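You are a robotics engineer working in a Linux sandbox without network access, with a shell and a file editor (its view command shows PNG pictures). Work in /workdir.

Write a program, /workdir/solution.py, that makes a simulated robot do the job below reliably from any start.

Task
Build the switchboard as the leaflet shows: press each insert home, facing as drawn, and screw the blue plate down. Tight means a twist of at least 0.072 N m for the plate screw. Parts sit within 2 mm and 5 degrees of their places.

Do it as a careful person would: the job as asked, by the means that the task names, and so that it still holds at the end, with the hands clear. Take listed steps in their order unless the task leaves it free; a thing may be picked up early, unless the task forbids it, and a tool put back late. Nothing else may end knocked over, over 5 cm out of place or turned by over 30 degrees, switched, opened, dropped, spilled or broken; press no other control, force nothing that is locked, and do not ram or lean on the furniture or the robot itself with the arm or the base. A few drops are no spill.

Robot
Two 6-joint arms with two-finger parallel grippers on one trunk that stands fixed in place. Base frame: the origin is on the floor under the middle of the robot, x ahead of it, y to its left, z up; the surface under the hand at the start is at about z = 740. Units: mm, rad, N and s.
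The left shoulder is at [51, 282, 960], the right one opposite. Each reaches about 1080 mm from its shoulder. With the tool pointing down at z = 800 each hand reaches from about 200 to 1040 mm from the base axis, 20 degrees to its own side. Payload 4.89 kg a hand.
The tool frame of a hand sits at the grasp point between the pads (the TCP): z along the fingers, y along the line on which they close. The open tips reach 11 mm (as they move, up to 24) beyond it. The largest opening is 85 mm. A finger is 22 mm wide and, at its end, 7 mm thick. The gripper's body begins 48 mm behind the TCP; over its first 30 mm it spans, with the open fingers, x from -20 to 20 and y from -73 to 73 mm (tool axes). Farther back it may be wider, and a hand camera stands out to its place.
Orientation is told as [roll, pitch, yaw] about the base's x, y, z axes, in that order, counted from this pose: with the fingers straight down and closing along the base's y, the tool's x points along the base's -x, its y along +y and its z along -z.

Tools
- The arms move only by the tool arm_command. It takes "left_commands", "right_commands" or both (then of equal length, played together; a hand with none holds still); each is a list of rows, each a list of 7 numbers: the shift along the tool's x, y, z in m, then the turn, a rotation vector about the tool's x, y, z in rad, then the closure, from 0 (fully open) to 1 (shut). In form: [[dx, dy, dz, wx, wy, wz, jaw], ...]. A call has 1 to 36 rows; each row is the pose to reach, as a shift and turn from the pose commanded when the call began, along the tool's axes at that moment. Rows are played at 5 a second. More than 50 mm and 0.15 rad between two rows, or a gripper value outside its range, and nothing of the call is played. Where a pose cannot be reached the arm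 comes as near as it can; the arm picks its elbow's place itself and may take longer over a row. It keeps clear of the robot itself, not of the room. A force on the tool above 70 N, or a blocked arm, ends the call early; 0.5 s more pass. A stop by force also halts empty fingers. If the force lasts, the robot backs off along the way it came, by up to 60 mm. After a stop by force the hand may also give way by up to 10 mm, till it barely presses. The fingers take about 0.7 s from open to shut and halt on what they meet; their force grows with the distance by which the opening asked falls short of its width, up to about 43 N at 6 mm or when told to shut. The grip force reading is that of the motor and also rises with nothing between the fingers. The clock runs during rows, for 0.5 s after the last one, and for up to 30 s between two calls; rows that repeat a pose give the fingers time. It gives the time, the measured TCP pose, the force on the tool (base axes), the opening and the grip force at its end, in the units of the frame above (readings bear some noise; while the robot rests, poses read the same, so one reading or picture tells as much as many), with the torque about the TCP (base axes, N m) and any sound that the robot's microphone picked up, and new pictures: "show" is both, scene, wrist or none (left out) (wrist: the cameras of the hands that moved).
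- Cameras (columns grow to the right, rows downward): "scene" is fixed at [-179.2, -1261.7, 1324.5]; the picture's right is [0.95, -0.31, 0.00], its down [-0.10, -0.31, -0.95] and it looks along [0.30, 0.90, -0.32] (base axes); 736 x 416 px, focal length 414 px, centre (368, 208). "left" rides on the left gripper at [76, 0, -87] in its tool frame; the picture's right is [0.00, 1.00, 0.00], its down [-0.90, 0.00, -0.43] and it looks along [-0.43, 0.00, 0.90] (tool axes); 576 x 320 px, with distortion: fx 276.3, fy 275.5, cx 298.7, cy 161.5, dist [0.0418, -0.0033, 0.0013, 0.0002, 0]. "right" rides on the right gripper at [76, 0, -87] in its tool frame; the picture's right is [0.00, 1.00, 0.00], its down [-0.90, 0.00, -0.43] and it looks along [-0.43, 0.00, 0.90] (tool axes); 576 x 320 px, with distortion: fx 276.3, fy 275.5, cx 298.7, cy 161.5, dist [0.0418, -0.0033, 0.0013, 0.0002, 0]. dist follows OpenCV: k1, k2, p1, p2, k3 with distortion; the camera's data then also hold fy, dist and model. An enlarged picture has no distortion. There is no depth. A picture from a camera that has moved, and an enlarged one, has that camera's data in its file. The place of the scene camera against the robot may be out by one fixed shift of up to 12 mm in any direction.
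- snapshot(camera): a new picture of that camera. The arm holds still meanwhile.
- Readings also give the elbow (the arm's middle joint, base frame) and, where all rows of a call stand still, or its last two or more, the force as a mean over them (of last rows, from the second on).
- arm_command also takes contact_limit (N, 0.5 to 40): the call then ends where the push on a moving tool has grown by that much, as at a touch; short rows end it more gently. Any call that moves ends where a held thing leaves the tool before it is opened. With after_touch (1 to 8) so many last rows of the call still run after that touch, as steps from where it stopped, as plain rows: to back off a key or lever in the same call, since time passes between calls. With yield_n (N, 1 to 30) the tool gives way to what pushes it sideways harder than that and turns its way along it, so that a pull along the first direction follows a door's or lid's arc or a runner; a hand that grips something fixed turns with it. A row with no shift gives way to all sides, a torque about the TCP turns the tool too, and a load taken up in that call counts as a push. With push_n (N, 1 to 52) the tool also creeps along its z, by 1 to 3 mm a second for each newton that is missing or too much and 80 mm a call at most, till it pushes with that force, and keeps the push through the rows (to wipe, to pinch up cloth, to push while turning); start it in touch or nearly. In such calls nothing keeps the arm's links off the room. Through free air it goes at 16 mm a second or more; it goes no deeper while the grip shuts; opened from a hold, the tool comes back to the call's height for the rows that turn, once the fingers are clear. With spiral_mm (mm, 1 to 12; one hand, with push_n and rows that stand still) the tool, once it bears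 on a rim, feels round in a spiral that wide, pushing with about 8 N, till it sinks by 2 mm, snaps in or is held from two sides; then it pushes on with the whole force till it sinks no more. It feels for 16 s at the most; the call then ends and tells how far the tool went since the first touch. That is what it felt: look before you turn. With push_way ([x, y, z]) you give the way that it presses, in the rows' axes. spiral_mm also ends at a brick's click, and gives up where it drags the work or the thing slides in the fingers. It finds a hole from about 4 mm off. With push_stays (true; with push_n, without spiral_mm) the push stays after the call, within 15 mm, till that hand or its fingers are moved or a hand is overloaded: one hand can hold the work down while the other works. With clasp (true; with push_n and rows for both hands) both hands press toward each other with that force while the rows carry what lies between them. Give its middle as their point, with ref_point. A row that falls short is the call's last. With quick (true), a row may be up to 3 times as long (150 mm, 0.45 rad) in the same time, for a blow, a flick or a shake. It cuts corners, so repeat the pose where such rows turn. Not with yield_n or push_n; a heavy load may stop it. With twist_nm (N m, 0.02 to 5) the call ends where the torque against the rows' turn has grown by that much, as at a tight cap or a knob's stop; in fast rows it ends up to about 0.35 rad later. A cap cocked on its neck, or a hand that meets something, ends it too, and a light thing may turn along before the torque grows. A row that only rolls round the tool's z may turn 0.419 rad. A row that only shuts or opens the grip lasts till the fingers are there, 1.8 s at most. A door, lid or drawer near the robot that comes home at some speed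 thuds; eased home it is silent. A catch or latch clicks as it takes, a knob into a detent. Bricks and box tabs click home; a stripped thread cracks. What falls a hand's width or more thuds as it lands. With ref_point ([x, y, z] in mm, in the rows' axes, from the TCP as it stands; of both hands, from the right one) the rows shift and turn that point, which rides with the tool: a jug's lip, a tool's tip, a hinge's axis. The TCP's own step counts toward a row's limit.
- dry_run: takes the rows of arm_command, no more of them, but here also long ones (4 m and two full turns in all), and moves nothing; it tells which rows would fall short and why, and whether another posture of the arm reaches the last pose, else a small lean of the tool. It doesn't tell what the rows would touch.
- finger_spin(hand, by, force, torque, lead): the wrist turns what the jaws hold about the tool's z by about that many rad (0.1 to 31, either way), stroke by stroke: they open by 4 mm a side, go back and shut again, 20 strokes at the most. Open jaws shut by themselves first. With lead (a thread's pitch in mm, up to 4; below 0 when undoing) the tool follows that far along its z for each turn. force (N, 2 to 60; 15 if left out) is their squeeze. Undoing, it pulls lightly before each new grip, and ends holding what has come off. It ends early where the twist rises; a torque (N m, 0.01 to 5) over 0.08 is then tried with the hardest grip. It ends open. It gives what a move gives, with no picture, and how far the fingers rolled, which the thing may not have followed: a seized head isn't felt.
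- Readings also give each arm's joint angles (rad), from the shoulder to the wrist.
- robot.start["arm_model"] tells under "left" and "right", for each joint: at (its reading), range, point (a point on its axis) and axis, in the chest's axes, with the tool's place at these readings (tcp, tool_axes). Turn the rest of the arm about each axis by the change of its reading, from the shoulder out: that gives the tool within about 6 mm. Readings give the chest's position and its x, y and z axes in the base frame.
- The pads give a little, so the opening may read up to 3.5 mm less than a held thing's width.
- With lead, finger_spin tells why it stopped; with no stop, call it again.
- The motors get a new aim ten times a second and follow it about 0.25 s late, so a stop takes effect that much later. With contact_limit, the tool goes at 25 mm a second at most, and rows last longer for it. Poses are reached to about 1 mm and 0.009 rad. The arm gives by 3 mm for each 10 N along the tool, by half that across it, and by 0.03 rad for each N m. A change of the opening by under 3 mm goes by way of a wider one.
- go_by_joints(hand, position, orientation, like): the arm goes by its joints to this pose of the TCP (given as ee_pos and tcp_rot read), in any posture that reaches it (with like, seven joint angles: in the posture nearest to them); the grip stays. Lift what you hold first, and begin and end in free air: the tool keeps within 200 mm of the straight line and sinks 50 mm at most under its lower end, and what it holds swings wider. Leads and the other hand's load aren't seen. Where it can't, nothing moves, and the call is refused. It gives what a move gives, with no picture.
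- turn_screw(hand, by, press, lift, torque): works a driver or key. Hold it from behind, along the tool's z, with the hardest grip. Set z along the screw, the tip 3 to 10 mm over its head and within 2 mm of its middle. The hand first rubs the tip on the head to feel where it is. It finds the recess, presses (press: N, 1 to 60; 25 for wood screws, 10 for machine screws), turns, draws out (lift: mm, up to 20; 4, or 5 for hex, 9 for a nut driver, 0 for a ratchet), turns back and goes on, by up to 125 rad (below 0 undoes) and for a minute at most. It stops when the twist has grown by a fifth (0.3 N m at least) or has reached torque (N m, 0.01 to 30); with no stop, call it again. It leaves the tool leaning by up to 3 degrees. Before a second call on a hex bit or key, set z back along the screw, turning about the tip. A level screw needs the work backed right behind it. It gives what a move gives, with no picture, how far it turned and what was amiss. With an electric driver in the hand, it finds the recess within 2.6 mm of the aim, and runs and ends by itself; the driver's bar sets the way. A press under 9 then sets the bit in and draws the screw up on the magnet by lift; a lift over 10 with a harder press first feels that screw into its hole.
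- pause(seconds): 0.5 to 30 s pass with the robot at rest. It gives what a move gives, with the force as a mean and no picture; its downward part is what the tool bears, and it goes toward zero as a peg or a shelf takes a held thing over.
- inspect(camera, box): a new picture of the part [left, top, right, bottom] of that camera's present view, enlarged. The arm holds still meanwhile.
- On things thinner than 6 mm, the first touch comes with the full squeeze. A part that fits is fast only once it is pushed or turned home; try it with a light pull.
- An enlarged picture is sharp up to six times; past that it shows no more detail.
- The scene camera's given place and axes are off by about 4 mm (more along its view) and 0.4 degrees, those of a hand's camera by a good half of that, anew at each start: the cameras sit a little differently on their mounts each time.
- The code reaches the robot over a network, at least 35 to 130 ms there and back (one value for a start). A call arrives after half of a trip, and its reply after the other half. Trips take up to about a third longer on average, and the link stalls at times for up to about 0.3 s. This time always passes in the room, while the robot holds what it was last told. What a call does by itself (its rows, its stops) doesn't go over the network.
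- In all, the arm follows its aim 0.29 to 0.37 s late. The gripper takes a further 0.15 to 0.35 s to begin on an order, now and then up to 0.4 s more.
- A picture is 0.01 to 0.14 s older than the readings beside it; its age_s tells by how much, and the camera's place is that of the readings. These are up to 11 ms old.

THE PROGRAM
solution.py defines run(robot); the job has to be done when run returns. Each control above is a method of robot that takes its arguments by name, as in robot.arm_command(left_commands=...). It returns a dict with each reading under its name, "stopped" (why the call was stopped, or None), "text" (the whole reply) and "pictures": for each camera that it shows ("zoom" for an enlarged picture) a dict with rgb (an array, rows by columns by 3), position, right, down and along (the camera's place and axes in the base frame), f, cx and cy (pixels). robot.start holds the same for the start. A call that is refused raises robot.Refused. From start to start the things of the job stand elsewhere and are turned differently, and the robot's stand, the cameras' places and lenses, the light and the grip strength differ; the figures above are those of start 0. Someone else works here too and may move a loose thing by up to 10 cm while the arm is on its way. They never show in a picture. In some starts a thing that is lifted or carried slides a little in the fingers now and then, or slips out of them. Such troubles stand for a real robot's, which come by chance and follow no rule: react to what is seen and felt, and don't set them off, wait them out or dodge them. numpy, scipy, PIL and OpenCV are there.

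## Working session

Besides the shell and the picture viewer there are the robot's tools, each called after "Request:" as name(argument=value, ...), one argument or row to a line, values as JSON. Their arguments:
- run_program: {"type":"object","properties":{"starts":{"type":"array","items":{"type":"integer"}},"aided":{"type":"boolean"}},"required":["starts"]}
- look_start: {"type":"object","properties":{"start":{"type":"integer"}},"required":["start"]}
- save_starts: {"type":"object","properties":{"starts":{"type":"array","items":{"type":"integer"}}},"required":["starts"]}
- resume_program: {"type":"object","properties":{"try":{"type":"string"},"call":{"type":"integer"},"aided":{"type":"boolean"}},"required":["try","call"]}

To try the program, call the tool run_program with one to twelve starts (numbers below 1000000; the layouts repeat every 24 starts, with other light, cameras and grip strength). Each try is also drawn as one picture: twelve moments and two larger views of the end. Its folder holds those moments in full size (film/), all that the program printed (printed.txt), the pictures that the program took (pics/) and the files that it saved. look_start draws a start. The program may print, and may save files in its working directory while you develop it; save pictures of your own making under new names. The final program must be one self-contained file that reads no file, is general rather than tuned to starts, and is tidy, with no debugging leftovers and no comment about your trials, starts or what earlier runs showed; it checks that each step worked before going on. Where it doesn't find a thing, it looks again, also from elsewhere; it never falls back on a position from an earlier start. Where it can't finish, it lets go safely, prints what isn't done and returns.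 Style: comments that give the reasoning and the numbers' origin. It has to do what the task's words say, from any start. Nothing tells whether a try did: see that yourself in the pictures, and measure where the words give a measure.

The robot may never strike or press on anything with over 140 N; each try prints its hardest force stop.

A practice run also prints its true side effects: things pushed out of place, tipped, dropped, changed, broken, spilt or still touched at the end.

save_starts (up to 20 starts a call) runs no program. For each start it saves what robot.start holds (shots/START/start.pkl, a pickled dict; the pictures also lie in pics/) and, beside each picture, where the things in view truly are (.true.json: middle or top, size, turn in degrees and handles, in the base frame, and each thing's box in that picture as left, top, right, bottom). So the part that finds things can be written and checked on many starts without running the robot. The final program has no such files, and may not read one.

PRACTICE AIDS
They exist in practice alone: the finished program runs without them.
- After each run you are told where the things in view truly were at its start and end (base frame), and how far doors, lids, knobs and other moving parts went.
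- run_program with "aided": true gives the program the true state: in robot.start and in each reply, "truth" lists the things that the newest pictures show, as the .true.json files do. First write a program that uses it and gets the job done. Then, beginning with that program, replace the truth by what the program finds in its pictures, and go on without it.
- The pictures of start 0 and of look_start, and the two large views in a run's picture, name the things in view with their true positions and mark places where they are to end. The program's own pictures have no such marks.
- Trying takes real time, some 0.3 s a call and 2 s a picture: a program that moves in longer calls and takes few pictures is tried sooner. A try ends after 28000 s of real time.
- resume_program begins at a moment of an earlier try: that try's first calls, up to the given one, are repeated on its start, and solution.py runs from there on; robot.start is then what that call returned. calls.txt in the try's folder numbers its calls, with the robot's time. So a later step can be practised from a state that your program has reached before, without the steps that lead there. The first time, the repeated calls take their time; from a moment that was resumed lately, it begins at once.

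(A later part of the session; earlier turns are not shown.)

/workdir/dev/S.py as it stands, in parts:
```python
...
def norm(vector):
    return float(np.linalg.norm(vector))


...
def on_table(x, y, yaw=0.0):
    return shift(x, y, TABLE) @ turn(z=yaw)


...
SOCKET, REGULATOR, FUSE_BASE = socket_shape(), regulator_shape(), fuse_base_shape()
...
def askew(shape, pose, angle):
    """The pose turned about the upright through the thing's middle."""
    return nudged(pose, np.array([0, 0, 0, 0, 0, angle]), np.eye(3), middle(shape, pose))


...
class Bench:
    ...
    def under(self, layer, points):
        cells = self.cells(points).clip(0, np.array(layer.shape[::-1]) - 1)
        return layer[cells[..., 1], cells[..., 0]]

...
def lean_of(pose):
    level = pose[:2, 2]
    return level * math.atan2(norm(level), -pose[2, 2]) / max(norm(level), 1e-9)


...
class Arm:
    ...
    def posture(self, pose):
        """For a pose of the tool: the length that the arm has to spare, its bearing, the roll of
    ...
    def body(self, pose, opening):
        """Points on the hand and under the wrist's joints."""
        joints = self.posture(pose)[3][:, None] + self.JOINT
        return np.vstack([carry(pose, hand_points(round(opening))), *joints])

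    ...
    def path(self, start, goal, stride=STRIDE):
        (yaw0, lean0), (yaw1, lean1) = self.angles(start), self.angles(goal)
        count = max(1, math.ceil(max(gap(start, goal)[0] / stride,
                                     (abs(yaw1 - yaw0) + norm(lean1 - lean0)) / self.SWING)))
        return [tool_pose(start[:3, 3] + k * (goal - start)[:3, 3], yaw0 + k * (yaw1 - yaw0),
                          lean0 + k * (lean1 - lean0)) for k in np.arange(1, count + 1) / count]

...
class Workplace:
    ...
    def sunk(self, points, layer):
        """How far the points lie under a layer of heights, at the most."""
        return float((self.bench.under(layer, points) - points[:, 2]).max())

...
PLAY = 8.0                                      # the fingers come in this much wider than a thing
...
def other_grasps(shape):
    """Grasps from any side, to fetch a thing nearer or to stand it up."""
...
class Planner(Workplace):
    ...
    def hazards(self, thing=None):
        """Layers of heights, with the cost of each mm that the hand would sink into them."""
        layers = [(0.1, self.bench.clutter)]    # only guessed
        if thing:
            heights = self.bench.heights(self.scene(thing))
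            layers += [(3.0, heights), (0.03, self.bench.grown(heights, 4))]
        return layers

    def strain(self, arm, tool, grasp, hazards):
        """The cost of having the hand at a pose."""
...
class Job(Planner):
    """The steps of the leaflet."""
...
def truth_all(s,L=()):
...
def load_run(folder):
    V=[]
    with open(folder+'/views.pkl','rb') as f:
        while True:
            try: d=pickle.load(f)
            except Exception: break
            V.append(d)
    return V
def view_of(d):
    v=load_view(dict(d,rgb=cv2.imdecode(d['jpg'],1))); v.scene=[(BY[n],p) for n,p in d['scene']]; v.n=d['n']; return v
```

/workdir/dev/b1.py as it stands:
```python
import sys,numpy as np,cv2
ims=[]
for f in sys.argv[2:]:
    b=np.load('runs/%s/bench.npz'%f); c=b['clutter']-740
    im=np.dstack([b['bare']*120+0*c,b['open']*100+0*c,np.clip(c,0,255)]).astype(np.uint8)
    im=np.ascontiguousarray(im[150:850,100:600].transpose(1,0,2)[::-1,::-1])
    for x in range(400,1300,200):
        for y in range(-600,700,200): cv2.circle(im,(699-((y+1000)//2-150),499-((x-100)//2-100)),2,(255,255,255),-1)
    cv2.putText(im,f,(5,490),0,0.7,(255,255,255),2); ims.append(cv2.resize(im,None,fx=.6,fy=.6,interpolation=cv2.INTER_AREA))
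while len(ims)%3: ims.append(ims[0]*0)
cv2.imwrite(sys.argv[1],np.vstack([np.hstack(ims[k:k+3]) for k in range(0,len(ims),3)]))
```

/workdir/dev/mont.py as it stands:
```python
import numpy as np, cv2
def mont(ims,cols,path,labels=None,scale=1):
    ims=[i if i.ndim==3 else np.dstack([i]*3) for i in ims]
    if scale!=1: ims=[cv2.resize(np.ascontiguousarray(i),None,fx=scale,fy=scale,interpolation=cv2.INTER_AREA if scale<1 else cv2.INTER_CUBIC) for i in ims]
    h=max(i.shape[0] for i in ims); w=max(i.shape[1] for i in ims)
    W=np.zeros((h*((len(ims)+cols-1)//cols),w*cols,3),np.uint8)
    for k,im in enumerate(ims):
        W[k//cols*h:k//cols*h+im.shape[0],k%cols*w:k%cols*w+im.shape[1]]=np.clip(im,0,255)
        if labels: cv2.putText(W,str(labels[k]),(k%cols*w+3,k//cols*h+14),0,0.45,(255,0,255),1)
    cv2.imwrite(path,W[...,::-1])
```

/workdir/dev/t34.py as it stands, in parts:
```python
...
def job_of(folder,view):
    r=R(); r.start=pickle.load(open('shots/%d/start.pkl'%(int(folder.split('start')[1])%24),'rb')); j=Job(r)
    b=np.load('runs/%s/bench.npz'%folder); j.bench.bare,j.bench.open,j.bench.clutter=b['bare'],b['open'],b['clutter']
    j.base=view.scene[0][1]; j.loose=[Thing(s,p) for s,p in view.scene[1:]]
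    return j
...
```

```bash
cd /workdir; grep -n "install regulator" runs/041_start7470/out.txt; awk '/install regulator/{p=1} p' runs/041_start7470/out.txt | sed 's/\[Plan.*\] ->/->/' | grep -v "rec \[v[0-9]* v[0-9]* v" | cut -c1-200 | head -48; ls -d runs/*_start{6,30,54}; grep -h -A12 "> pick.*regulator(105" runs/*_start{6,30,54}/out.txt | cut -c1-170 | head -70
```

```text
153:  355 > install regulator [(78.0 34.0 14.0 y-0.0 t0.0)]
  355 > install regulator [(78.0 34.0 14.0 y-0.0 t0.0)]
  355  > use regulator  
  355   < plan regulator -> Plan(16.70 left regulator(1054.9 33.8 740.0 y-169.6 t0.0) w45 [1049.8 61.8 778.8 y100 l0.87] spot(620.0 240.0 740.0 y90.0 t0.0)) 
  355   > pick Plan(16.70 left regulator(1054.9 33.8 740.0 y-169.6 t0.0) w45 [1049.8 61.8 778.8 y100 l0.87] spot(620.0 240.0 740.0 y90.0 t0.0))
  370      rec [v55] regulator (1055.1 34.9 740.0 y-169.4 t0.0) d [ 0.3  1.1 -0. ] 0.2 g0.87
  378    < servo (1038.3 57.8 778.8 y126.4 t130.0) 0.60 0.02 -> None [ 0.1 -0.2  0.3]
  378      fit [v56] regulator (1055.2 34.7 740.0 y-169.4 t0.0) d [ 0.1 -0.2 -0. ] 0.0 g0.84
  378    < servo (1038.4 57.5 778.8 y126.4 t130.0) 1.00 0.04 -> None [0.  0.  0.3]
  381    < grip 0 -> None tq-0.02 [1038.5 57.6 778.5 y126 l0.87] F[ 0.5 -1.1 -0.9] w0.0  
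  383    < grip 52.60 -> None tq0.02 [1038.5 57.6 778.5 y126 l0.87] F[0.  0.  0.1] w53.1  
  383   ! pick the fingers closed to 0 mm, not 45
The regulator: the fingers closed to 0 mm, not 45; trying again.
  383   > recover
  384   > seek regulator(1055.2 34.7 740.0 y-169.4 t0.0)
  404       fit [v57 v58 v59] board (783.1 -143.3 740.4 y-96.8 t0.0) d [-0.4  0.2  0.4] 0.3 g0.87
  404    < track_board [v57 v58 v59] -> True (783.1 -143.3 740.4 y-96.8 t0.0)
  404    < guesses [v57 v58 v59] regulator [1055.2   34.7  740. ] -> [(1071.6 14.3 740.0 y173.2 t0.0) (1072.2 13.9 739.5 y173.1 t1.3) (1072.2 13.9 739.4 y173.1 t1.3) (1072.2 13.9 739.4 y173.1 t1.3) (1
  423       rec [v60 v61] regulator (1071.9 14.6 740.0 y173.0 t0.0) d [ 0.3  0.3 -0. ] 0.2 g0.78
  423    < measure regulator(1071.9 14.6 740.0 y173.0 t0.0) -> 0.78 
  423   < plan regulator -> Plan(16.39 left regulator(1071.9 14.6 740.0 y173.0 t0.0) w45 [1043.7 18.1 778.8 y-7 l0.87] spot(780.0 40.0 740.0 y60.0 t0.0)) 
  423   > pick Plan(16.39 left regulator(1071.9 14.6 740.0 y173.0 t0.0) w45 [1043.7 18.1 778.8 y-7 l0.87] spot(780.0 40.0 740.0 y60.0 t0.0))
  428      rec [v62] regulator (1072.4 14.9 740.0 y173.0 t0.0) d [0.5 0.3 0. ] 0.0 g0.74
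  437    < servo (1048.5 30.3 778.8 y-32.8 t130.0) 0.60 0.02 -> None [-0.2  0.1 -0.4]
  437      fit [v63] regulator (1072.4 15.1 740.0 y173.2 t0.0) d [ 0.   0.3 -0. ] 0.2 g0.72
  437    < servo (1048.5 30.4 778.8 y-32.6 t130.0) 1.00 0.04 -> None [-0.2 -0.1 -0.4]
  440    < grip 0 -> None tq0.01 [1048.5 30.5 779.8 y-33 l0.88] F[-1.  -0.1  2.6] w0.0  
  442    < grip 52.60 -> None tq0.03 [1048.4 29.6 778.5 y-33 l0.87] F[ 0.  -0.4  0.1] w53.0  
  442   ! pick the fingers closed to 0 mm, not 45
The regulator: the fingers closed to 0 mm, not 45; trying again.
  442   > recover
  443   > seek regulator(1072.4 15.1 740.0 y173.2 t0.0)
  459       fit [v64 v65 v66] board (783.0 -143.5 740.4 y-96.8 t0.0) d [-0.  -0.3  0. ] 0.1 g0.68
  459    < track_board [v64 v65 v66] -> True (783.0 -143.5 740.4 y-96.8 t0.0)
  459    < guesses [v64 v65 v66] regulator [1072.4   15.1  740. ] -> [(1092.3 1.3 740.0 y-169.9 t0.0) (1092.2 1.3 740.0 y-169.6 t0.0) (1093.5 1.0 739.4 y-169.9 t1.8) (1093.5 1.0 739.4 y-169.9 t1.8) (1
  476       rec [v67 v68] regulator (1092.4 1.6 740.0 y-170.1 t0.0) d [ 0.1  0.3 -0. ] 0.2 g0.82
  476    < measure regulator(1092.4 1.6 740.0 y-170.1 t0.0) -> 0.82 
  476   ! plan no arm can get at it
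The regulator: no arm can get at it; trying again.
  476   > recover
  479   ! plan no arm can get at it
The regulator: no arm can get at it; trying again.
  479   > recover
  481   ! plan no arm can get at it
The regulator: no arm can get at it; trying again.
  481   > recover
  483   ! plan no arm can get at it
The regulator: no arm can get at it; trying again.
  483   > recover
runs/019_start6
runs/032_start30
runs/034_start54
  328   > pick Plan(11.58 left regulator(1056.2 33.3 740.0 y-169.7 t0.0) w45 [1023.2 27.3 787.7 y10 l0.87] spot(780.0 40.0 740.0 y60.0 t0.0))
  344      rec [v49] regulator (1058.6 35.2 740.0 y-169.7 t0.0) d [ 2.4  1.9 -0. ] 0.1 g0.88
  355    < servo (1025.3 39.3 787.7 y-6.9 t130.0) 0.60 0.02 -> None [-0.   0.1 -0.1]
  355      fit [v50] regulator (1058.6 35.4 740.0 y-169.7 t0.0) d [-0.   0.1 -0. ] 0.0 g0.70
  355    < servo (1025.3 39.4 787.7 y-6.9 t130.0) 1.00 0.04 -> None [-0.  -0.  -0.1]
  358    < grip 0 -> None tq0.01 [1025.3 39.4 787.8 y-7 l0.87] F[-0.2 -0.7  0. ] w0.1  stopped in row 3 (left hand): the held thing left the tool; the comman
  360    < grip 52.60 -> None tq0.02 [1025.3 39.4 787.8 y-7 l0.87] F[-0.6 -0.2  0.4] w52.7  
  360   ! pick the fingers closed to 0 mm, not 45
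The regulator: the fingers closed to 0 mm, not 45; trying again.
  360   > recover
  361   > seek regulator(1058.6 35.4 740.0 y-169.7 t0.0)
  377       fit [v51 v52 v53] board (783.4 -142.9 739.9 y-96.6 t0.0) d [-0.7 -0.4  0. ] 0.2 g0.80
  377    < track_board [v51 v52 v53] -> True (783.4 -142.9 739.9 y-96.6 t0.0)
--
  657   > pick Plan(18.46 left regulator(1056.0 33.5 740.0 y-169.5 t0.0) w45 [1028.1 28.4 778.8 y10 l0.87] spot(780.0 40.0 740.0 y60.0 t0.0))
  677      rec [v66] regulator (1056.3 35.1 740.0 y-169.6 t0.0) d [0.3 1.6 0. ] 0.0 g0.76
  690    < servo (1028.1 38.5 778.8 y-6.8 t130.0) 0.60 0.02 -> None [-0.3 -0.2  0.4]
  690      fit [v67] regulator (1055.2 35.3 740.0 y-169.6 t0.0) d [-1.1  0.2 -0. ] 0.0 g0.71
  690    < servo (1027.0 38.7 778.8 y-6.8 t130.0) 1.00 0.04 -> None [ 0.8 -0.4  0.4]
  695    < grip 0 -> None tq-0.01 [1027.8 38.2 779.4 y-7 l0.88] F[-0.5  0.5  0. ] w47.4  
  695      fit [v68] regulator (1056.3 34.9 740.2 y176.4 t0.4) d [0.9 0.  0. ] 3.1 g0.53
  698    < comes_up left -> True 
  698   > set_down left (780.0 40.0 740.0 y60.0 t0.0)
  707       fit [v69] regulator (780.8 39.7 795.9 y60.1 t0.1) d [-0.  0.  0.] 0.0 g0.51
  707       fit [v69] regulator (780.8 39.7 792.8 y60.1 t0.1) d [-0.   0.   0.9] 0.0 g0.30
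  707       fit [v69] regulator (779.1 36.6 799.5 y60.0 t10.2) d [ 0.2 -0.2  3.4] 10.2 g0.59
  707       fit [v69] regulator (781.1 39.6 792.9 y60.1 t0.3) d [ 0.2 -0.1  1. ] 0.3 g0.29
```

```bash
cd /workdir && cat src/20_shapes.py; cat dev/v1.py
```

```text
# ----------------------------------------------------------------------------------- shapes

# Colours as a camera shows them, as a share of the bare bench's colour.
BENCH = (1.0, 1.0, 1.0)
CREAM = (1.07, 1.06, 1.02)
WHITE = (1.07, 1.07, 1.08)
BLACK = (0.27, 0.26, 0.28)
HOLE = (0.2, 0.19, 0.19)
GREY = (0.46, 0.46, 0.52)
STEEL = (0.55, 0.55, 0.57)
RED = (0.9, 0.35, 0.35)
GREEN = (0.35, 0.79, 0.42)
BLUE = (0.42, 0.52, 0.88)
SKY = (0.39, 0.72, 0.98)
WOOD = (0.64, 0.44, 0.35)
BRASS = (1.1, 0.9, 0.4)
ORANGE = (1.3, 0.72, 0.45)
SHAFT = (1.3, 1.3, 1.3)
SIDE_LIGHT = 0.69                               # an upright face against one that looks up


class Shape:
    """A thing as coloured blocks and upright rods, with points along their edges."""

    def __init__(self, name, size, spacing=2.5, facings=1):
        self.name, self.size = name, np.array(size, float)
        self.spacing = spacing                  # between edge points
        self.facings = facings                  # 2 if it looks the same after half a turn
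        self.blocks, self.rods = np.zeros((0, 9)), np.zeros((0, 8))
        self.points, self.tangents = np.zeros((0, 3)), np.zeros((0, 3))

    def add_edge(self, points, tangents):
        self.points = np.vstack([self.points, points])
        self.tangents = np.vstack([self.tangents, np.broadcast_to(tangents, points.shape)])

    def block(self, x, y, width, length, bottom, top, colour, edges=True):
        low = np.array([x - width / 2, y - length / 2, bottom])
        high = np.array([x + width / 2, y + length / 2, top])
        self.blocks = np.vstack([self.blocks, [*low, *high, *colour]])
        flat = top - bottom < 0.5               # a print has one outline, not two
        for axis in range((2 if flat else 3) if edges else 0):
            count = max(4 if flat else 1, round((high - low)[axis] / self.spacing))
            ends = [(low[k],) if k == axis else (top,) if flat and k == 2 else (low[k], high[k])
                    for k in range(3)]
            for start in itertools.product(*ends):
                steps = (np.arange(count) + 0.5) / count * (high - low)[axis]
                self.add_edge(start + np.outer(steps, np.eye(3)[axis]), np.eye(3)[axis])
        return self

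    def rod(self, x, y, radius, bottom, top, colour):
        self.rods = np.vstack([self.rods, [x, y, radius, bottom, top, *colour]])
        angle = np.linspace(0, 2 * math.pi, max(12, round(7 * radius / self.spacing)), False)
        c, s = np.cos(angle), np.sin(angle)
        for z in (top,) if top - bottom < 0.5 else (bottom, top):
            self.add_edge(np.c_[x + radius * c, y + radius * s, z + 0 * c], np.c_[-s, c, 0 * c])
        return self

    def merge(self, part, offset):
        """Takes in another shape, shifted by offset."""
        x, y, z = offset
        self.blocks = np.vstack([self.blocks, part.blocks + [x, y, z, x, y, z, 0, 0, 0]])
        self.rods = np.vstack([self.rods, part.rods + [x, y, 0, z, z, 0, 0, 0]])
        self.add_edge(part.points + offset, part.tangents)

    def boxes(self):
        """The lowest and the highest corner of each block and rod."""
        return np.reshape([*self.blocks[:, :6], *([x - r, y - r, low, x + r, y + r, top]
                                                  for x, y, r, low, top in self.rods[:, :5])],
                          (-1, 2, 3))

    def outline(self, eye):
        """Edge points and their directions, with the flanks of the rods as seen from eye."""
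        points, tangents = [self.points], [self.tangents]
        for x, y, radius, bottom, top in self.rods[:, :5]:
            distance = math.hypot(eye[0] - x, eye[1] - y)
            if top - bottom > 2 and distance > 2 * radius:
                z = np.arange(bottom + 0.8, top - 0.5, self.spacing / 2)
                for side in (-1, 1):
                    a = math.atan2(eye[1] - y, eye[0] - x) + side * math.acos(radius / distance)
                    points.append(np.outer(z, UP) + [x + radius * math.cos(a),
                                                     y + radius * math.sin(a), 0])
                    tangents.append(np.tile(UP, (len(z), 1)))
        return np.vstack(points), np.vstack(tangents)

    def cast(self, eye, rays, up):
        """How far each ray (own frame) goes till it meets the thing, and the colour there."""
        rays = np.where(abs(rays) < 1e-9, 1e-9, rays)
        depths, lights = [], []
        if len(self.blocks):
            enter, leave, rise = -np.inf, np.inf, 0.0
            for axis in range(3):
                a = (self.blocks[:, axis] - eye[axis]) / rays[:, axis, None]
                b = (self.blocks[:, axis + 3] - eye[axis]) / rays[:, axis, None]
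                near = np.minimum(a, b)
                rise = np.where(near > enter, -np.sign(rays[:, axis, None]) * up[axis], rise)
                enter, leave = np.maximum(enter, near), np.minimum(leave, np.maximum(a, b))
            depths.append(np.where((enter < leave) & (enter > 0), enter, np.inf))
            lights.append(rise)
        if len(self.rods):
            x, y, radius, bottom, top = self.rods[:, :5].T
            dx, dy, dz = rays.T[:, :, None]
            level = dx * dx + dy * dy
            abreast = ((x - eye[0]) * dx + (y - eye[1]) * dy) / level
            inside = abreast ** 2 - ((x - eye[0]) ** 2 + (y - eye[1]) ** 2 - radius ** 2) / level
            half = np.sqrt(np.maximum(inside, 0))
            a, b = (bottom - eye[2]) / dz, (top - eye[2]) / dz
            enter = np.maximum(abreast - half, np.minimum(a, b))
            leave = np.minimum(abreast + half, np.maximum(a, b))
            depths.append(np.where((enter < leave) & (enter > 0), enter, np.inf))
            lights.append(np.where(enter > abreast - half, -np.sign(dz) * up[2], 0.0))
        depths, lights = np.hstack(depths), np.hstack(lights)
        first, index = depths.argmin(1), np.arange(len(rays))
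        light = SIDE_LIGHT + (1 - SIDE_LIGHT) * np.clip(lights[index, first], 0, 1)
        colours = np.vstack([self.blocks[:, 6:], self.rods[:, 5:]])
        return depths[index, first], colours[first] * light[:, None]


def middle(shape, pose):
    return carry(pose, [0, 0, shape.size[2] / 2])


def corners(shape, pose):
    half = shape.size / 2
    return carry(pose, list(itertools.product((-half[0], half[0]), (-half[1], half[1]),
                                              (0, shape.size[2]))))


# All sizes below were measured in enlarged pictures taken from several sides.
WIDE, NARROW = 44.6, 21.6                       # an insert's footprint: WIDE long, either across
FOOT, CAP = 14.0, 30.0                          # tops of its dark foot and of its cap
PRINT = 0.002                                   # thickness given to a print or a painted hole


def insert_shape(name, width, height, colour, facings=1):
    shape = Shape(name, (width, WIDE, height), facings=facings)
    shape.block(0, 0, width, WIDE, 0, FOOT, BLACK)
    return shape.block(0, 0, width, WIDE, FOOT, CAP, colour) if colour else shape


def socket_shape():
    shape = insert_shape("socket", WIDE, CAP, CREAM)
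    for x, y, radius in (0, 10.8, 3.8), (-9.4, -9.5, 2.85), (9.4, -9.5, 2.85):
        shape.rod(x, y, radius, CAP, CAP + PRINT, HOLE)
    return shape


def regulator_shape():
    shape = insert_shape("regulator", WIDE, 39, CREAM).rod(0, 0, 11.2, CAP, 39, GREY)
    return shape.block(0, 5.6, 3.0, 10.0, 39, 39 + PRINT, WHITE)


def switch_shape(name, colour, mark):
    # The rocker slopes, so only the top of its raised end is modelled, for the mark.
    shape = insert_shape(name, NARROW, 34, colour)
    shape.block(0, 12, 18, 12, 33, 33.2, colour, False)
    return shape.block(0, 13, 12, 5, 33.2, 33.2 + PRINT, mark)


def lamp_shape():
    return insert_shape("pilot lamp", NARROW, 32, CREAM, 2).block(0, 0, 13, 26, CAP, 31.6, GREEN)


def outlet_shape():
    shape = insert_shape("charging outlet", NARROW, CAP, BLACK, 2)
    for y in -10, 10:
        shape.block(0, y, 14, 6.5, CAP, CAP + PRINT, WHITE)
        shape.block(0, y, 12.4, 4.8, CAP, CAP + 2 * PRINT, BLACK, False)
        shape.block(0, y, 11, 2, CAP, CAP + 3 * PRINT, BLUE, False)
    return shape


FUSE_FLOOR = 18.0                               # the floor of the fuse base's pocket


def fuse_base_shape():
    shape = insert_shape("fuse base", NARROW, CAP, None, 2)
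    shape.block(0, 0, NARROW, WIDE, FOOT, FUSE_FLOOR, CREAM)
    shape.block(0, 0, 15, 33, FUSE_FLOOR, FUSE_FLOOR + PRINT, np.multiply(CREAM, 0.64), False)
    for side in -1, 1:
        shape.block(side * 9.1, 0, 3.4, WIDE, FUSE_FLOOR, CAP, CREAM)
        shape.block(0, side * 19.35, NARROW, 5.9, FUSE_FLOOR, CAP, CREAM)
    return shape


def bridge_shape():
    shape = Shape("fuse bridge", (14, 32, 24), 2.0, 2).block(0, 0, 13.8, 31.8, 0, 24, WHITE)
    return shape.block(0, 0, 5, 26, 24, 24 + PRINT, BLUE)


SHANK, HEAD, PITCH = 16.0, 4.3, 0.8             # lengths of an M5 plate screw
SAG = 0.15                                      # its slope when it lies on its head's rim


def screw_shape():
    shape = Shape("screw", (9, 9, SHANK + HEAD), 1.2)      # its ends mirror the bench
    shape.rod(0, 0, 1.8, 0, PRINT, BENCH).rod(0, 0, 2.4, 0.9, SHANK, STEEL)
    shape.rod(0, 0, 4.5, SHANK, SHANK + HEAD - 0.8, BENCH)
    shape.rod(0, 0, 3.7, SHANK + HEAD - 0.4, SHANK + HEAD, WHITE)
    return shape.rod(0, 0, 2.85, SHANK + HEAD, SHANK + HEAD + PRINT, STEEL)


BIT = 15.7                                      # the length of the screwdriver's black tip


def driver_shape():
    """The screwdriver, standing on its tip.  Its bright shaft mirrors whatever is round it."""
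    shape, bottom = Shape("screwdriver", (33, 33, 206), 3.0), 0.0
    for top, radius, colour in (
            (1.0, 1.0, BLACK), (2.0, 1.8, BLACK), (BIT, 2.6, BLACK), (45, 2.9, SHAFT),
            (75, 2.9, SHAFT), (102.5, 2.9, SHAFT), (105, 9.5, ORANGE), (127, 12.8, ORANGE),
            (133, 13.1, BLACK), (139, 14.4, BLACK), (147, 15.6, BLACK), (190, 16.5, BLACK),
            (198, 15.8, ORANGE), (203, 12.0, ORANGE), (206, 6.5, ORANGE)):
        shape.rod(0, 0, radius, bottom, top, colour)
        bottom = top
    return shape


RIM, FLOOR, BAY_TOP = 34.0, 14.0, 25.0          # heights in the base: frame, bay floor, bay walls
ROW = 34.0                                      # the two rows lie at y = +ROW and -ROW
WIDE_BAYS = [(x, ROW) for x in (-78, -26, 26, 78)]
NARROW_BAYS = [(x, -ROW) for x in range(-87, 88, 29)]
HOLES = [(-114, -66), (114, 66), (114, -66), (-114, 66)]        # crosswise, as one tightens them


def base_shape():
    shape = Shape("base", (244, 148, RIM), 5.0)
    shape.block(0, 0, 212, 122, 0, FLOOR, BLACK, False)
    for side in -1, 1:
        shape.block(0, side * 67.5, 244, 13, 0, RIM, WOOD)
        shape.block(side * 114, 0, 16, 148, 0, RIM, WOOD)
    for x, y in HOLES:
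        shape.rod(x, y, 2.4, RIM, RIM + PRINT, HOLE)
    for bays, width in (WIDE_BAYS, WIDE), (NARROW_BAYS, NARROW):
        row = bays[0][1]
        for side in -1, 1:
            for x, _ in bays:
                shape.block(x, row + side * 11, width, 3.9, FLOOR, FLOOR + PRINT, BRASS)
            shape.block(0, row + side * 24, 204, 3, FLOOR, BAY_TOP, BLACK, False)
        pitch = bays[1][0] - bays[0][0]
        for x in np.arange(len(bays) + 1) * pitch + bays[0][0] - pitch / 2:
            shape.block(x, row, pitch - width - 0.6, 45, FLOOR, BAY_TOP - 1, BLACK, False)
    return shape


SHEET, RIB, RIB_TOP = 3.0, 7.0, 12.0            # the plate's thickness; its rib's width and top


def plate_shape():
    shape = Shape("plate", (244, 148, RIB_TOP), 5.0)
    shape.block(0, 0, 240, 21.6, 0, SHEET, SKY).block(0, 0, 150, RIB, SHEET, RIB_TOP, SKY)
    for side in -1, 1:
        shape.block(0, side * 65.6, 244, 16.8, 0, SHEET, SKY)
    for bays, window in (WIDE_BAYS, 46.4), (NARROW_BAYS, 23.4):
        sides = [-122] + [x + k * window / 2 for x, _ in bays for k in (-1, 1)] + [122]
        for left, right in zip(sides[::2], sides[1::2]):
            shape.block((left + right) / 2, bays[0][1], right - left, 68, 0, SHEET, SKY)
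    for x, y in HOLES:
        shape.rod(x, y, 2.9, SHEET, SHEET + PRINT, (0.6, 0.6, 0.6))
    return shape


SOCKET, REGULATOR, FUSE_BASE = socket_shape(), regulator_shape(), fuse_base_shape()
MAIN_SWITCH = switch_shape("main switch", RED, WHITE)
SWITCH = switch_shape("cream switch", CREAM, RED)
LAMP, OUTLET, BRIDGE, SCREW = lamp_shape(), outlet_shape(), bridge_shape(), screw_shape()
BASE, PLATE, DRIVER = base_shape(), plate_shape(), driver_shape()

# The leaflet's steps 2 to 6 in their order: each insert with its seat in the base's frame.
INSERTS = [(shape, shift(*bay, FLOOR)) for shape, bay in zip(
    [SOCKET, SOCKET, SOCKET, REGULATOR,
     FUSE_BASE, MAIN_SWITCH, SWITCH, SWITCH, SWITCH, LAMP, OUTLET], WIDE_BAYS + NARROW_BAYS)]
INSERTS.append((BRIDGE, shift(*NARROW_BAYS[0], FLOOR + FUSE_FLOOR)))
PARTS = [shape for shape, _ in INSERTS] + [PLATE] + [SCREW] * len(HOLES)


def tip_depth(opening):
    """How far the finger tips reach beyond the TCP (felt on the bench at these openings)."""
    return float(np.interp(opening, [0, 13, 25, 42, 55, 68, 85],
                           [23.9, 24.2, 24.0, 22.2, 19.8, 16.8, 10.9]))


def finger_shape(opening):
    """The fingers and their links in the tool's frame, for what they hide in a picture."""
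    shape, tip = Shape("fingers", (40, 240, 0)), tip_depth(opening)
    # Each piece: from and to (back from the tip), its width, and how far it stands out.
    for front, back, width, out in ((-0.5, 20, 23, 8), (20, 38, 24, 15), (38, 55, 28, 31),
                                    (55, 80, 40, 33)):
        for side in -1, 1:
            shape.block(0, side * (opening + out - 1) / 2, width, out + 1, tip - back,
                        tip - front, BLACK, False)
    return shape
import sys; sys.path.insert(0,'dev')
from S import *
from mont import mont
# usage: v1.py folder out cols scale n...
V=load_run(sys.argv[1]); ns=[int(a) for a in sys.argv[5:]]
ims=[cv2.imdecode(V[n]['jpg'],1) for n in ns]
print([i.shape for i in ims])
mont(ims,int(sys.argv[3]),sys.argv[2],['v%d'%n for n in ns],float(sys.argv[4]))
```

Request:
save_starts(
  starts=[7470,30,54,78,102,126,150,174],
)

```text
shots/7470: start.pkl, pics/000_scene.true.json, pics/000_right.true.json, pics/000_left.true.json
shots/30: start.pkl, pics/000_scene.true.json, pics/000_right.true.json, pics/000_left.true.json
shots/54: start.pkl, pics/000_scene.true.json, pics/000_right.true.json, pics/000_left.true.json
shots/78: start.pkl, pics/000_scene.true.json, pics/000_right.true.json, pics/000_left.true.json
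shots/102: start.pkl, pics/000_scene.true.json, pics/000_right.true.json, pics/000_left.true.json
shots/126: start.pkl, pics/000_scene.true.json, pics/000_right.true.json, pics/000_left.true.json
shots/150: start.pkl, pics/000_scene.true.json, pics/000_right.true.json, pics/000_left.true.json
shots/174: start.pkl, pics/000_scene.true.json, pics/000_right.true.json, pics/000_left.true.json
```

```bash
cd /workdir && grep -n -A8 "^def askew" src/*.py; cat > /tmp/t.py <<'E'
import sys; sys.path.insert(0,'dev')
from S import *
class R: pass
for s in 6,7470,30,54,78,102,126,150,174,0,1,2,20:
    r=R(); r.start=pickle.load(open('shots/%d/start.pkl'%s,'rb')); j=Job(r); T=truth_all(s)
    print(s,[a.foot.round(1) for a in j.arms],r.start['chest position'],np.round(r.start['chest axes'][0],4),[p[:2,3] for sh,p in T if sh is REGULATOR])
a=j.arms[0]; print(a.span,a.offset,a.link,a.hand,j.arms[1].offset); print(r.start['arm_model']['left']['range'])
s=7470
r=R(); r.start=pickle.load(open('shots/%d/start.pkl'%s,'rb')); j=Job(r)
P=on_table(1055.2,34.7,math.radians(-169.4))
for arm in j.arms:
  for sk in 0,.15,.3,.45:
    best={}
    for g in other_grasps(REGULATOR):
      for sg in 1,-1:
        t=askew(REGULATOR,P,sk*sg)@g.tool; l=norm(lean_of(t))
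        if l<1.3 and abs(t[2,1])<.1:
            k=(round(l,2),round(g.toll,2)); best[k]=max(best.get(k,-999),round(arm.posture(t)[0],1))
    print(arm.side,sk,sorted(best.items(),key=lambda kv:-kv[1])[:7])
E
python3 /tmp/t.py | sed 's/np.float64//g'
```

```text
src/35_search.py:224:def askew(shape, pose, angle):
src/35_search.py-225-    """The pose turned about the upright through the thing's middle."""
src/35_search.py-226-    return nudged(pose, np.array([0, 0, 0, 0, 0, angle]), np.eye(3), middle(shape, pose))
src/35_search.py-227-
src/35_search.py-228-
src/35_search.py-229-def twins(shape, pose):
src/35_search.py-230-    """The pose, and those in which the shape fills the same room but shows other marks."""
src/35_search.py-231-    if shape is DRIVER:
src/35_search.py-232-        return [pose]
6 [array([  60. , -419.8,  960.2]), array([ 60. , 420.2, 960.2])] [0.0, 0.2, 960.2] [ 1. -0.  0.] [array([1056.,   34.])]
7470 [array([  59.9, -420.1,  960.1]), array([ 59.9, 419.9, 960.1])] [-0.1, -0.1, 960.1] [ 1. -0.  0.] [array([1056.,   34.])]
30 [array([  60.1, -420.1,  960. ]), array([ 60.1, 419.9, 960. ])] [0.1, -0.1, 960.0] [1. 0. 0.] [array([1056.,   34.])]
54 [array([  60.1, -420. ,  959.9]), array([ 60.1, 420. , 959.9])] [0.1, -0.0, 959.9] [ 1. -0.  0.] [array([1056.,   34.])]
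78 [array([  60., -420.,  960.]), array([ 60., 420., 960.])] [-0.0, 0.0, 960.0] [ 1. -0.  0.] [array([1056.,   34.])]
102 [array([  60. , -420. ,  960.1]), array([ 60. , 420. , 960.1])] [-0.0, 0.0, 960.1] [ 1. -0.  0.] [array([1056.,   34.])]
126 [array([  60. , -419.9,  960. ]), array([ 60. , 420.1, 960. ])] [0.0, 0.1, 960.0] [ 1. -0.  0.] [array([1056.,   34.])]
150 [array([  60. , -419.9,  960. ]), array([ 60. , 420.1, 960. ])] [-0.0, 0.1, 960.0] [1. 0. 0.] [array([1056.,   34.])]
174 [array([  60.2, -420. ,  960. ]), array([ 60.2, 420. , 960. ])] [0.2, 0.0, 960.0] [ 1. -0.  0.] [array([1056.,   34.])]
0 [array([  60. , -420.2,  960.2]), array([ 60. , 419.8, 960.2])] [-0.0, -0.2, 960.2] [ 1. -0.  0.] [array([931., 195.])]
1 [array([  60., -420.,  960.]), array([ 60., 420., 960.])] [-0.0, 0.0, 960.0] [ 1. -0.  0.] [array([799.,  10.])]
2 [array([  60. , -419.9,  959.9]), array([ 60. , 420.1, 959.9])] [-0.0, 0.1, 959.9] [ 1. -0.  0.] [array([940., -96.])]
20 [array([  59.9, -420.1,  959.9]), array([ 59.9, 419.9, 959.9])] [-0.1, -0.1, 959.9] [1. 0. 0.] [array([973.,  14.])]
816.960624968267 134.06887 100.04081 242.04945999999998 -134.05620000000002
[[-2.96706, 2.96706], [-1.65806, 1.95477], [0.0, 0.0], [0.03491, 2.86234], [-1.15192, 4.76475], [-2.96706, 2.96706], [-3.05433, 3.05433]]
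right 0 [((1.05, (0.68)), 4.1), ((0.87, (0.61)), -2.8), ((1.22, (0.62)), -5.1), ((1.05, 0.15), -12.1), ((0.87, 0.15), -15.4), ((1.05, 0.0), -16.7), ((0.87, 0.0), -19.5)]
right 0.15 [((1.05, (0.68)), 11.5), ((0.87, (0.61)), 3.4), ((1.22, (0.62)), 3.0), ((1.05, 0.15), -5.4), ((0.87, 0.15), -9.6), ((1.05, 0.0), -10.2), ((1.22, 0.15), -12.7)]
right 0.3 [((1.05, (0.68)), 13.4), ((0.87, (0.61)), 5.2), ((1.22, (0.62)), 4.8), ((1.05, 0.15), -3.6), ((0.87, 0.15), -7.9), ((1.05, 0.0), -8.4), ((1.22, 0.15), -11.0)]
right 0.45 [((1.05, (0.68)), 10.0), ((0.87, (0.61)), 2.4), ((1.22, (0.62)), 0.5), ((1.05, 0.15), -6.6), ((0.87, 0.15), -10.3), ((1.05, 0.0), -11.2), ((0.87, 0.0), -14.5)]
left 0 [((1.05, (0.68)), 0.6), ((0.87, (0.61)), -1.5), ((0.87, 0.15), -12.1), ((1.05, 0.15), -13.0), ((1.22, (0.62)), -13.0), ((0.87, 0.0), -15.6), ((0.7, (0.5)), -15.7)]
left 0.15 [((1.05, (0.68)), 17.5), ((0.87, (0.61)), 12.9), ((1.22, (0.62)), 6.2), ((1.05, 0.15), 2.4), ((0.87, 0.15), 1.2), ((1.05, 0.0), -1.9), ((0.87, 0.0), -2.7)]
left 0.3 [((1.05, (0.68)), 30.3), ((0.87, (0.61)), 23.7), ((1.22, (0.62)), 20.6), ((1.05, 0.15), 14.0), ((0.87, 0.15), 11.1), ((1.05, 0.0), 9.5), ((0.87, 0.0), 7.0)]
left 0.45 [((1.05, (0.68)), 38.0), ((0.87, (0.61)), 30.3), ((1.22, (0.62)), 29.2), ((1.05, 0.15), 21.2), ((0.87, 0.15), 17.3), ((1.05, 0.0), 16.4), ((1.22, 0.15), 13.5)]
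```

```bash
cd /workdir && cat > /tmp/t.py <<'E'
import sys; sys.path.insert(0,'dev')
from S import *
from t34 import job_of
V=load_run('runs/041_start7470'); v=view_of(V[55]); j=job_of('041_start7470',v)
th=[t for t in j.loose if t.shape is REGULATOR][0]; hz=j.hazards(th); out=[]
for arm in j.arms:
  for sk in 0,.15,.3,.45:
    for g in other_grasps(REGULATOR):
      for sg in {sk,-sk}:
        t=askew(REGULATOR,th.pose,sg)@g.tool; c=j.strain(arm,t,g,hz)
        if c<99:
            pts=arm.body(t,g.width+PLAY); d=j.bench.under(j.bench.clutter,pts)-pts[:,2]
            out.append((c+g.toll+20*sk,arm.side,sg,'lean',lean_of(t).round(2),'toll %.2f'%g.toll,'spare %.1f'%arm.posture(t)[0],[round(j.sunk(pts,l)) for r,l in hz],pts[d.argmax()].round(),'camz %.0f'%(t@arm.mount)[2,3]))
for o in sorted(out,key=lambda o:o[0])[:25]: print('%.1f'%o[0],*o[1:])
E
python3 /tmp/t.py; python3 dev/b1.py /tmp/b.png 041_start7470; python3 dev/v1.py runs/041_start7470 /tmp/v.png 3 1 10 11 20 55 56 57 58 59 63; python3 -c "
import cv2,numpy as np
a=cv2.imread('/tmp/v.png'); b=cv2.imread('/tmp/b.png')[:,:420]; b=cv2.resize(b,None,fx=1.6,fy=1.6); c=np.zeros((b.shape[0],a.shape[1],3),np.uint8); c[:,:b.shape[1]]=b; s=cv2.imread('/workdir/shots/7470/pics/000_scene.png'); c[:416,700:700+736]=s; cv2.imwrite('/tmp/v.png',np.vstack([a,c]))"
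```

```text
11.6 left 0.45 lean [ 0.52 -0.7 ] toll 0.61 spare 6.3 [-17, -17, -17] [1071.   70.  757.] camz 893
11.6 left -0.3 lean [ 0.87 -0.1 ] toll 0.61 spare 23.8 [19, 0, 12] [994. -32. 825.] camz 777
12.2 left 0.45 lean [ 0.62 -0.85] toll 0.68 spare 10.4 [2, -14, -14] [853. 369. 766.] camz 884
14.0 left -0.45 lean [ 0.67 -0.19] toll 0.50 spare 10.2 [31, -17, -14] [1000.  -27.  830.] camz 798
16.2 left -0.15 lean [1.05 0.03] toll 0.68 spare 17.7 [101, -6, -6] [1009.  -25.  788.] camz 884
17.1 left -0.15 lean [0.87 0.03] toll 0.61 spare 13.0 [115, -17, -17] [1024.  -25.  801.] camz 893
23.0 left -0.15 lean [0.87 0.03] toll 0.61 spare 13.0 [115, 2, 12] [1024.  -25.  801.] camz 777
23.4 left -0.3 lean [ 0.87 -0.1 ] toll 0.15 spare 11.2 [65, 3, 10] [1018.  -22.  807.] camz 767
28.7 right 0.3 lean [0.77 0.4 ] toll 0.61 spare 6.0 [203, -7, -7] [1052.  -32.  801.] camz 777
37.9 left -0.3 lean [ 0.87 -0.1 ] toll 0.00 spare 7.1 [117, 6, 6] [1031.  -21.  788.] camz 764
45.2 left -0.45 lean [ 0.84 -0.23] toll 0.15 spare 17.3 [35, 10, 10] [996. -26. 815.] camz 767
46.8 left -0.45 lean [ 0.84 -0.23] toll 0.61 spare 30.3 [-7, 12, 12] [899.  30. 747.] camz 777
56.2 left -0.45 lean [ 0.84 -0.23] toll 0.00 spare 13.0 [49, 13, 13] [1000.  -27.  812.] camz 764
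81.2 left 0.45 lean [ 0.52 -0.7 ] toll 0.61 spare 6.3 [-7, 23, 23] [931. 128. 747.] camz 777
101.5 left -0.3 lean [ 1.04 -0.12] toll 0.68 spare 30.4 [18, 30, 39] [903.   7. 722.] camz 752
103.4 right 0.3 lean [0.93 0.49] toll 0.68 spare 14.3 [186, 25, 25] [1044.  -37.  796.] camz 753
103.6 left -0.3 lean [ 1.04 -0.12] toll 0.15 spare 14.1 [43, 30, 39] [996. -33. 807.] camz 744
[(320, 576, 3), (320, 576, 3), (320, 576, 3), (320, 576, 3), (320, 576, 3), (320, 576, 3), (320, 576, 3), (320, 576, 3), (320, 576, 3)]
```

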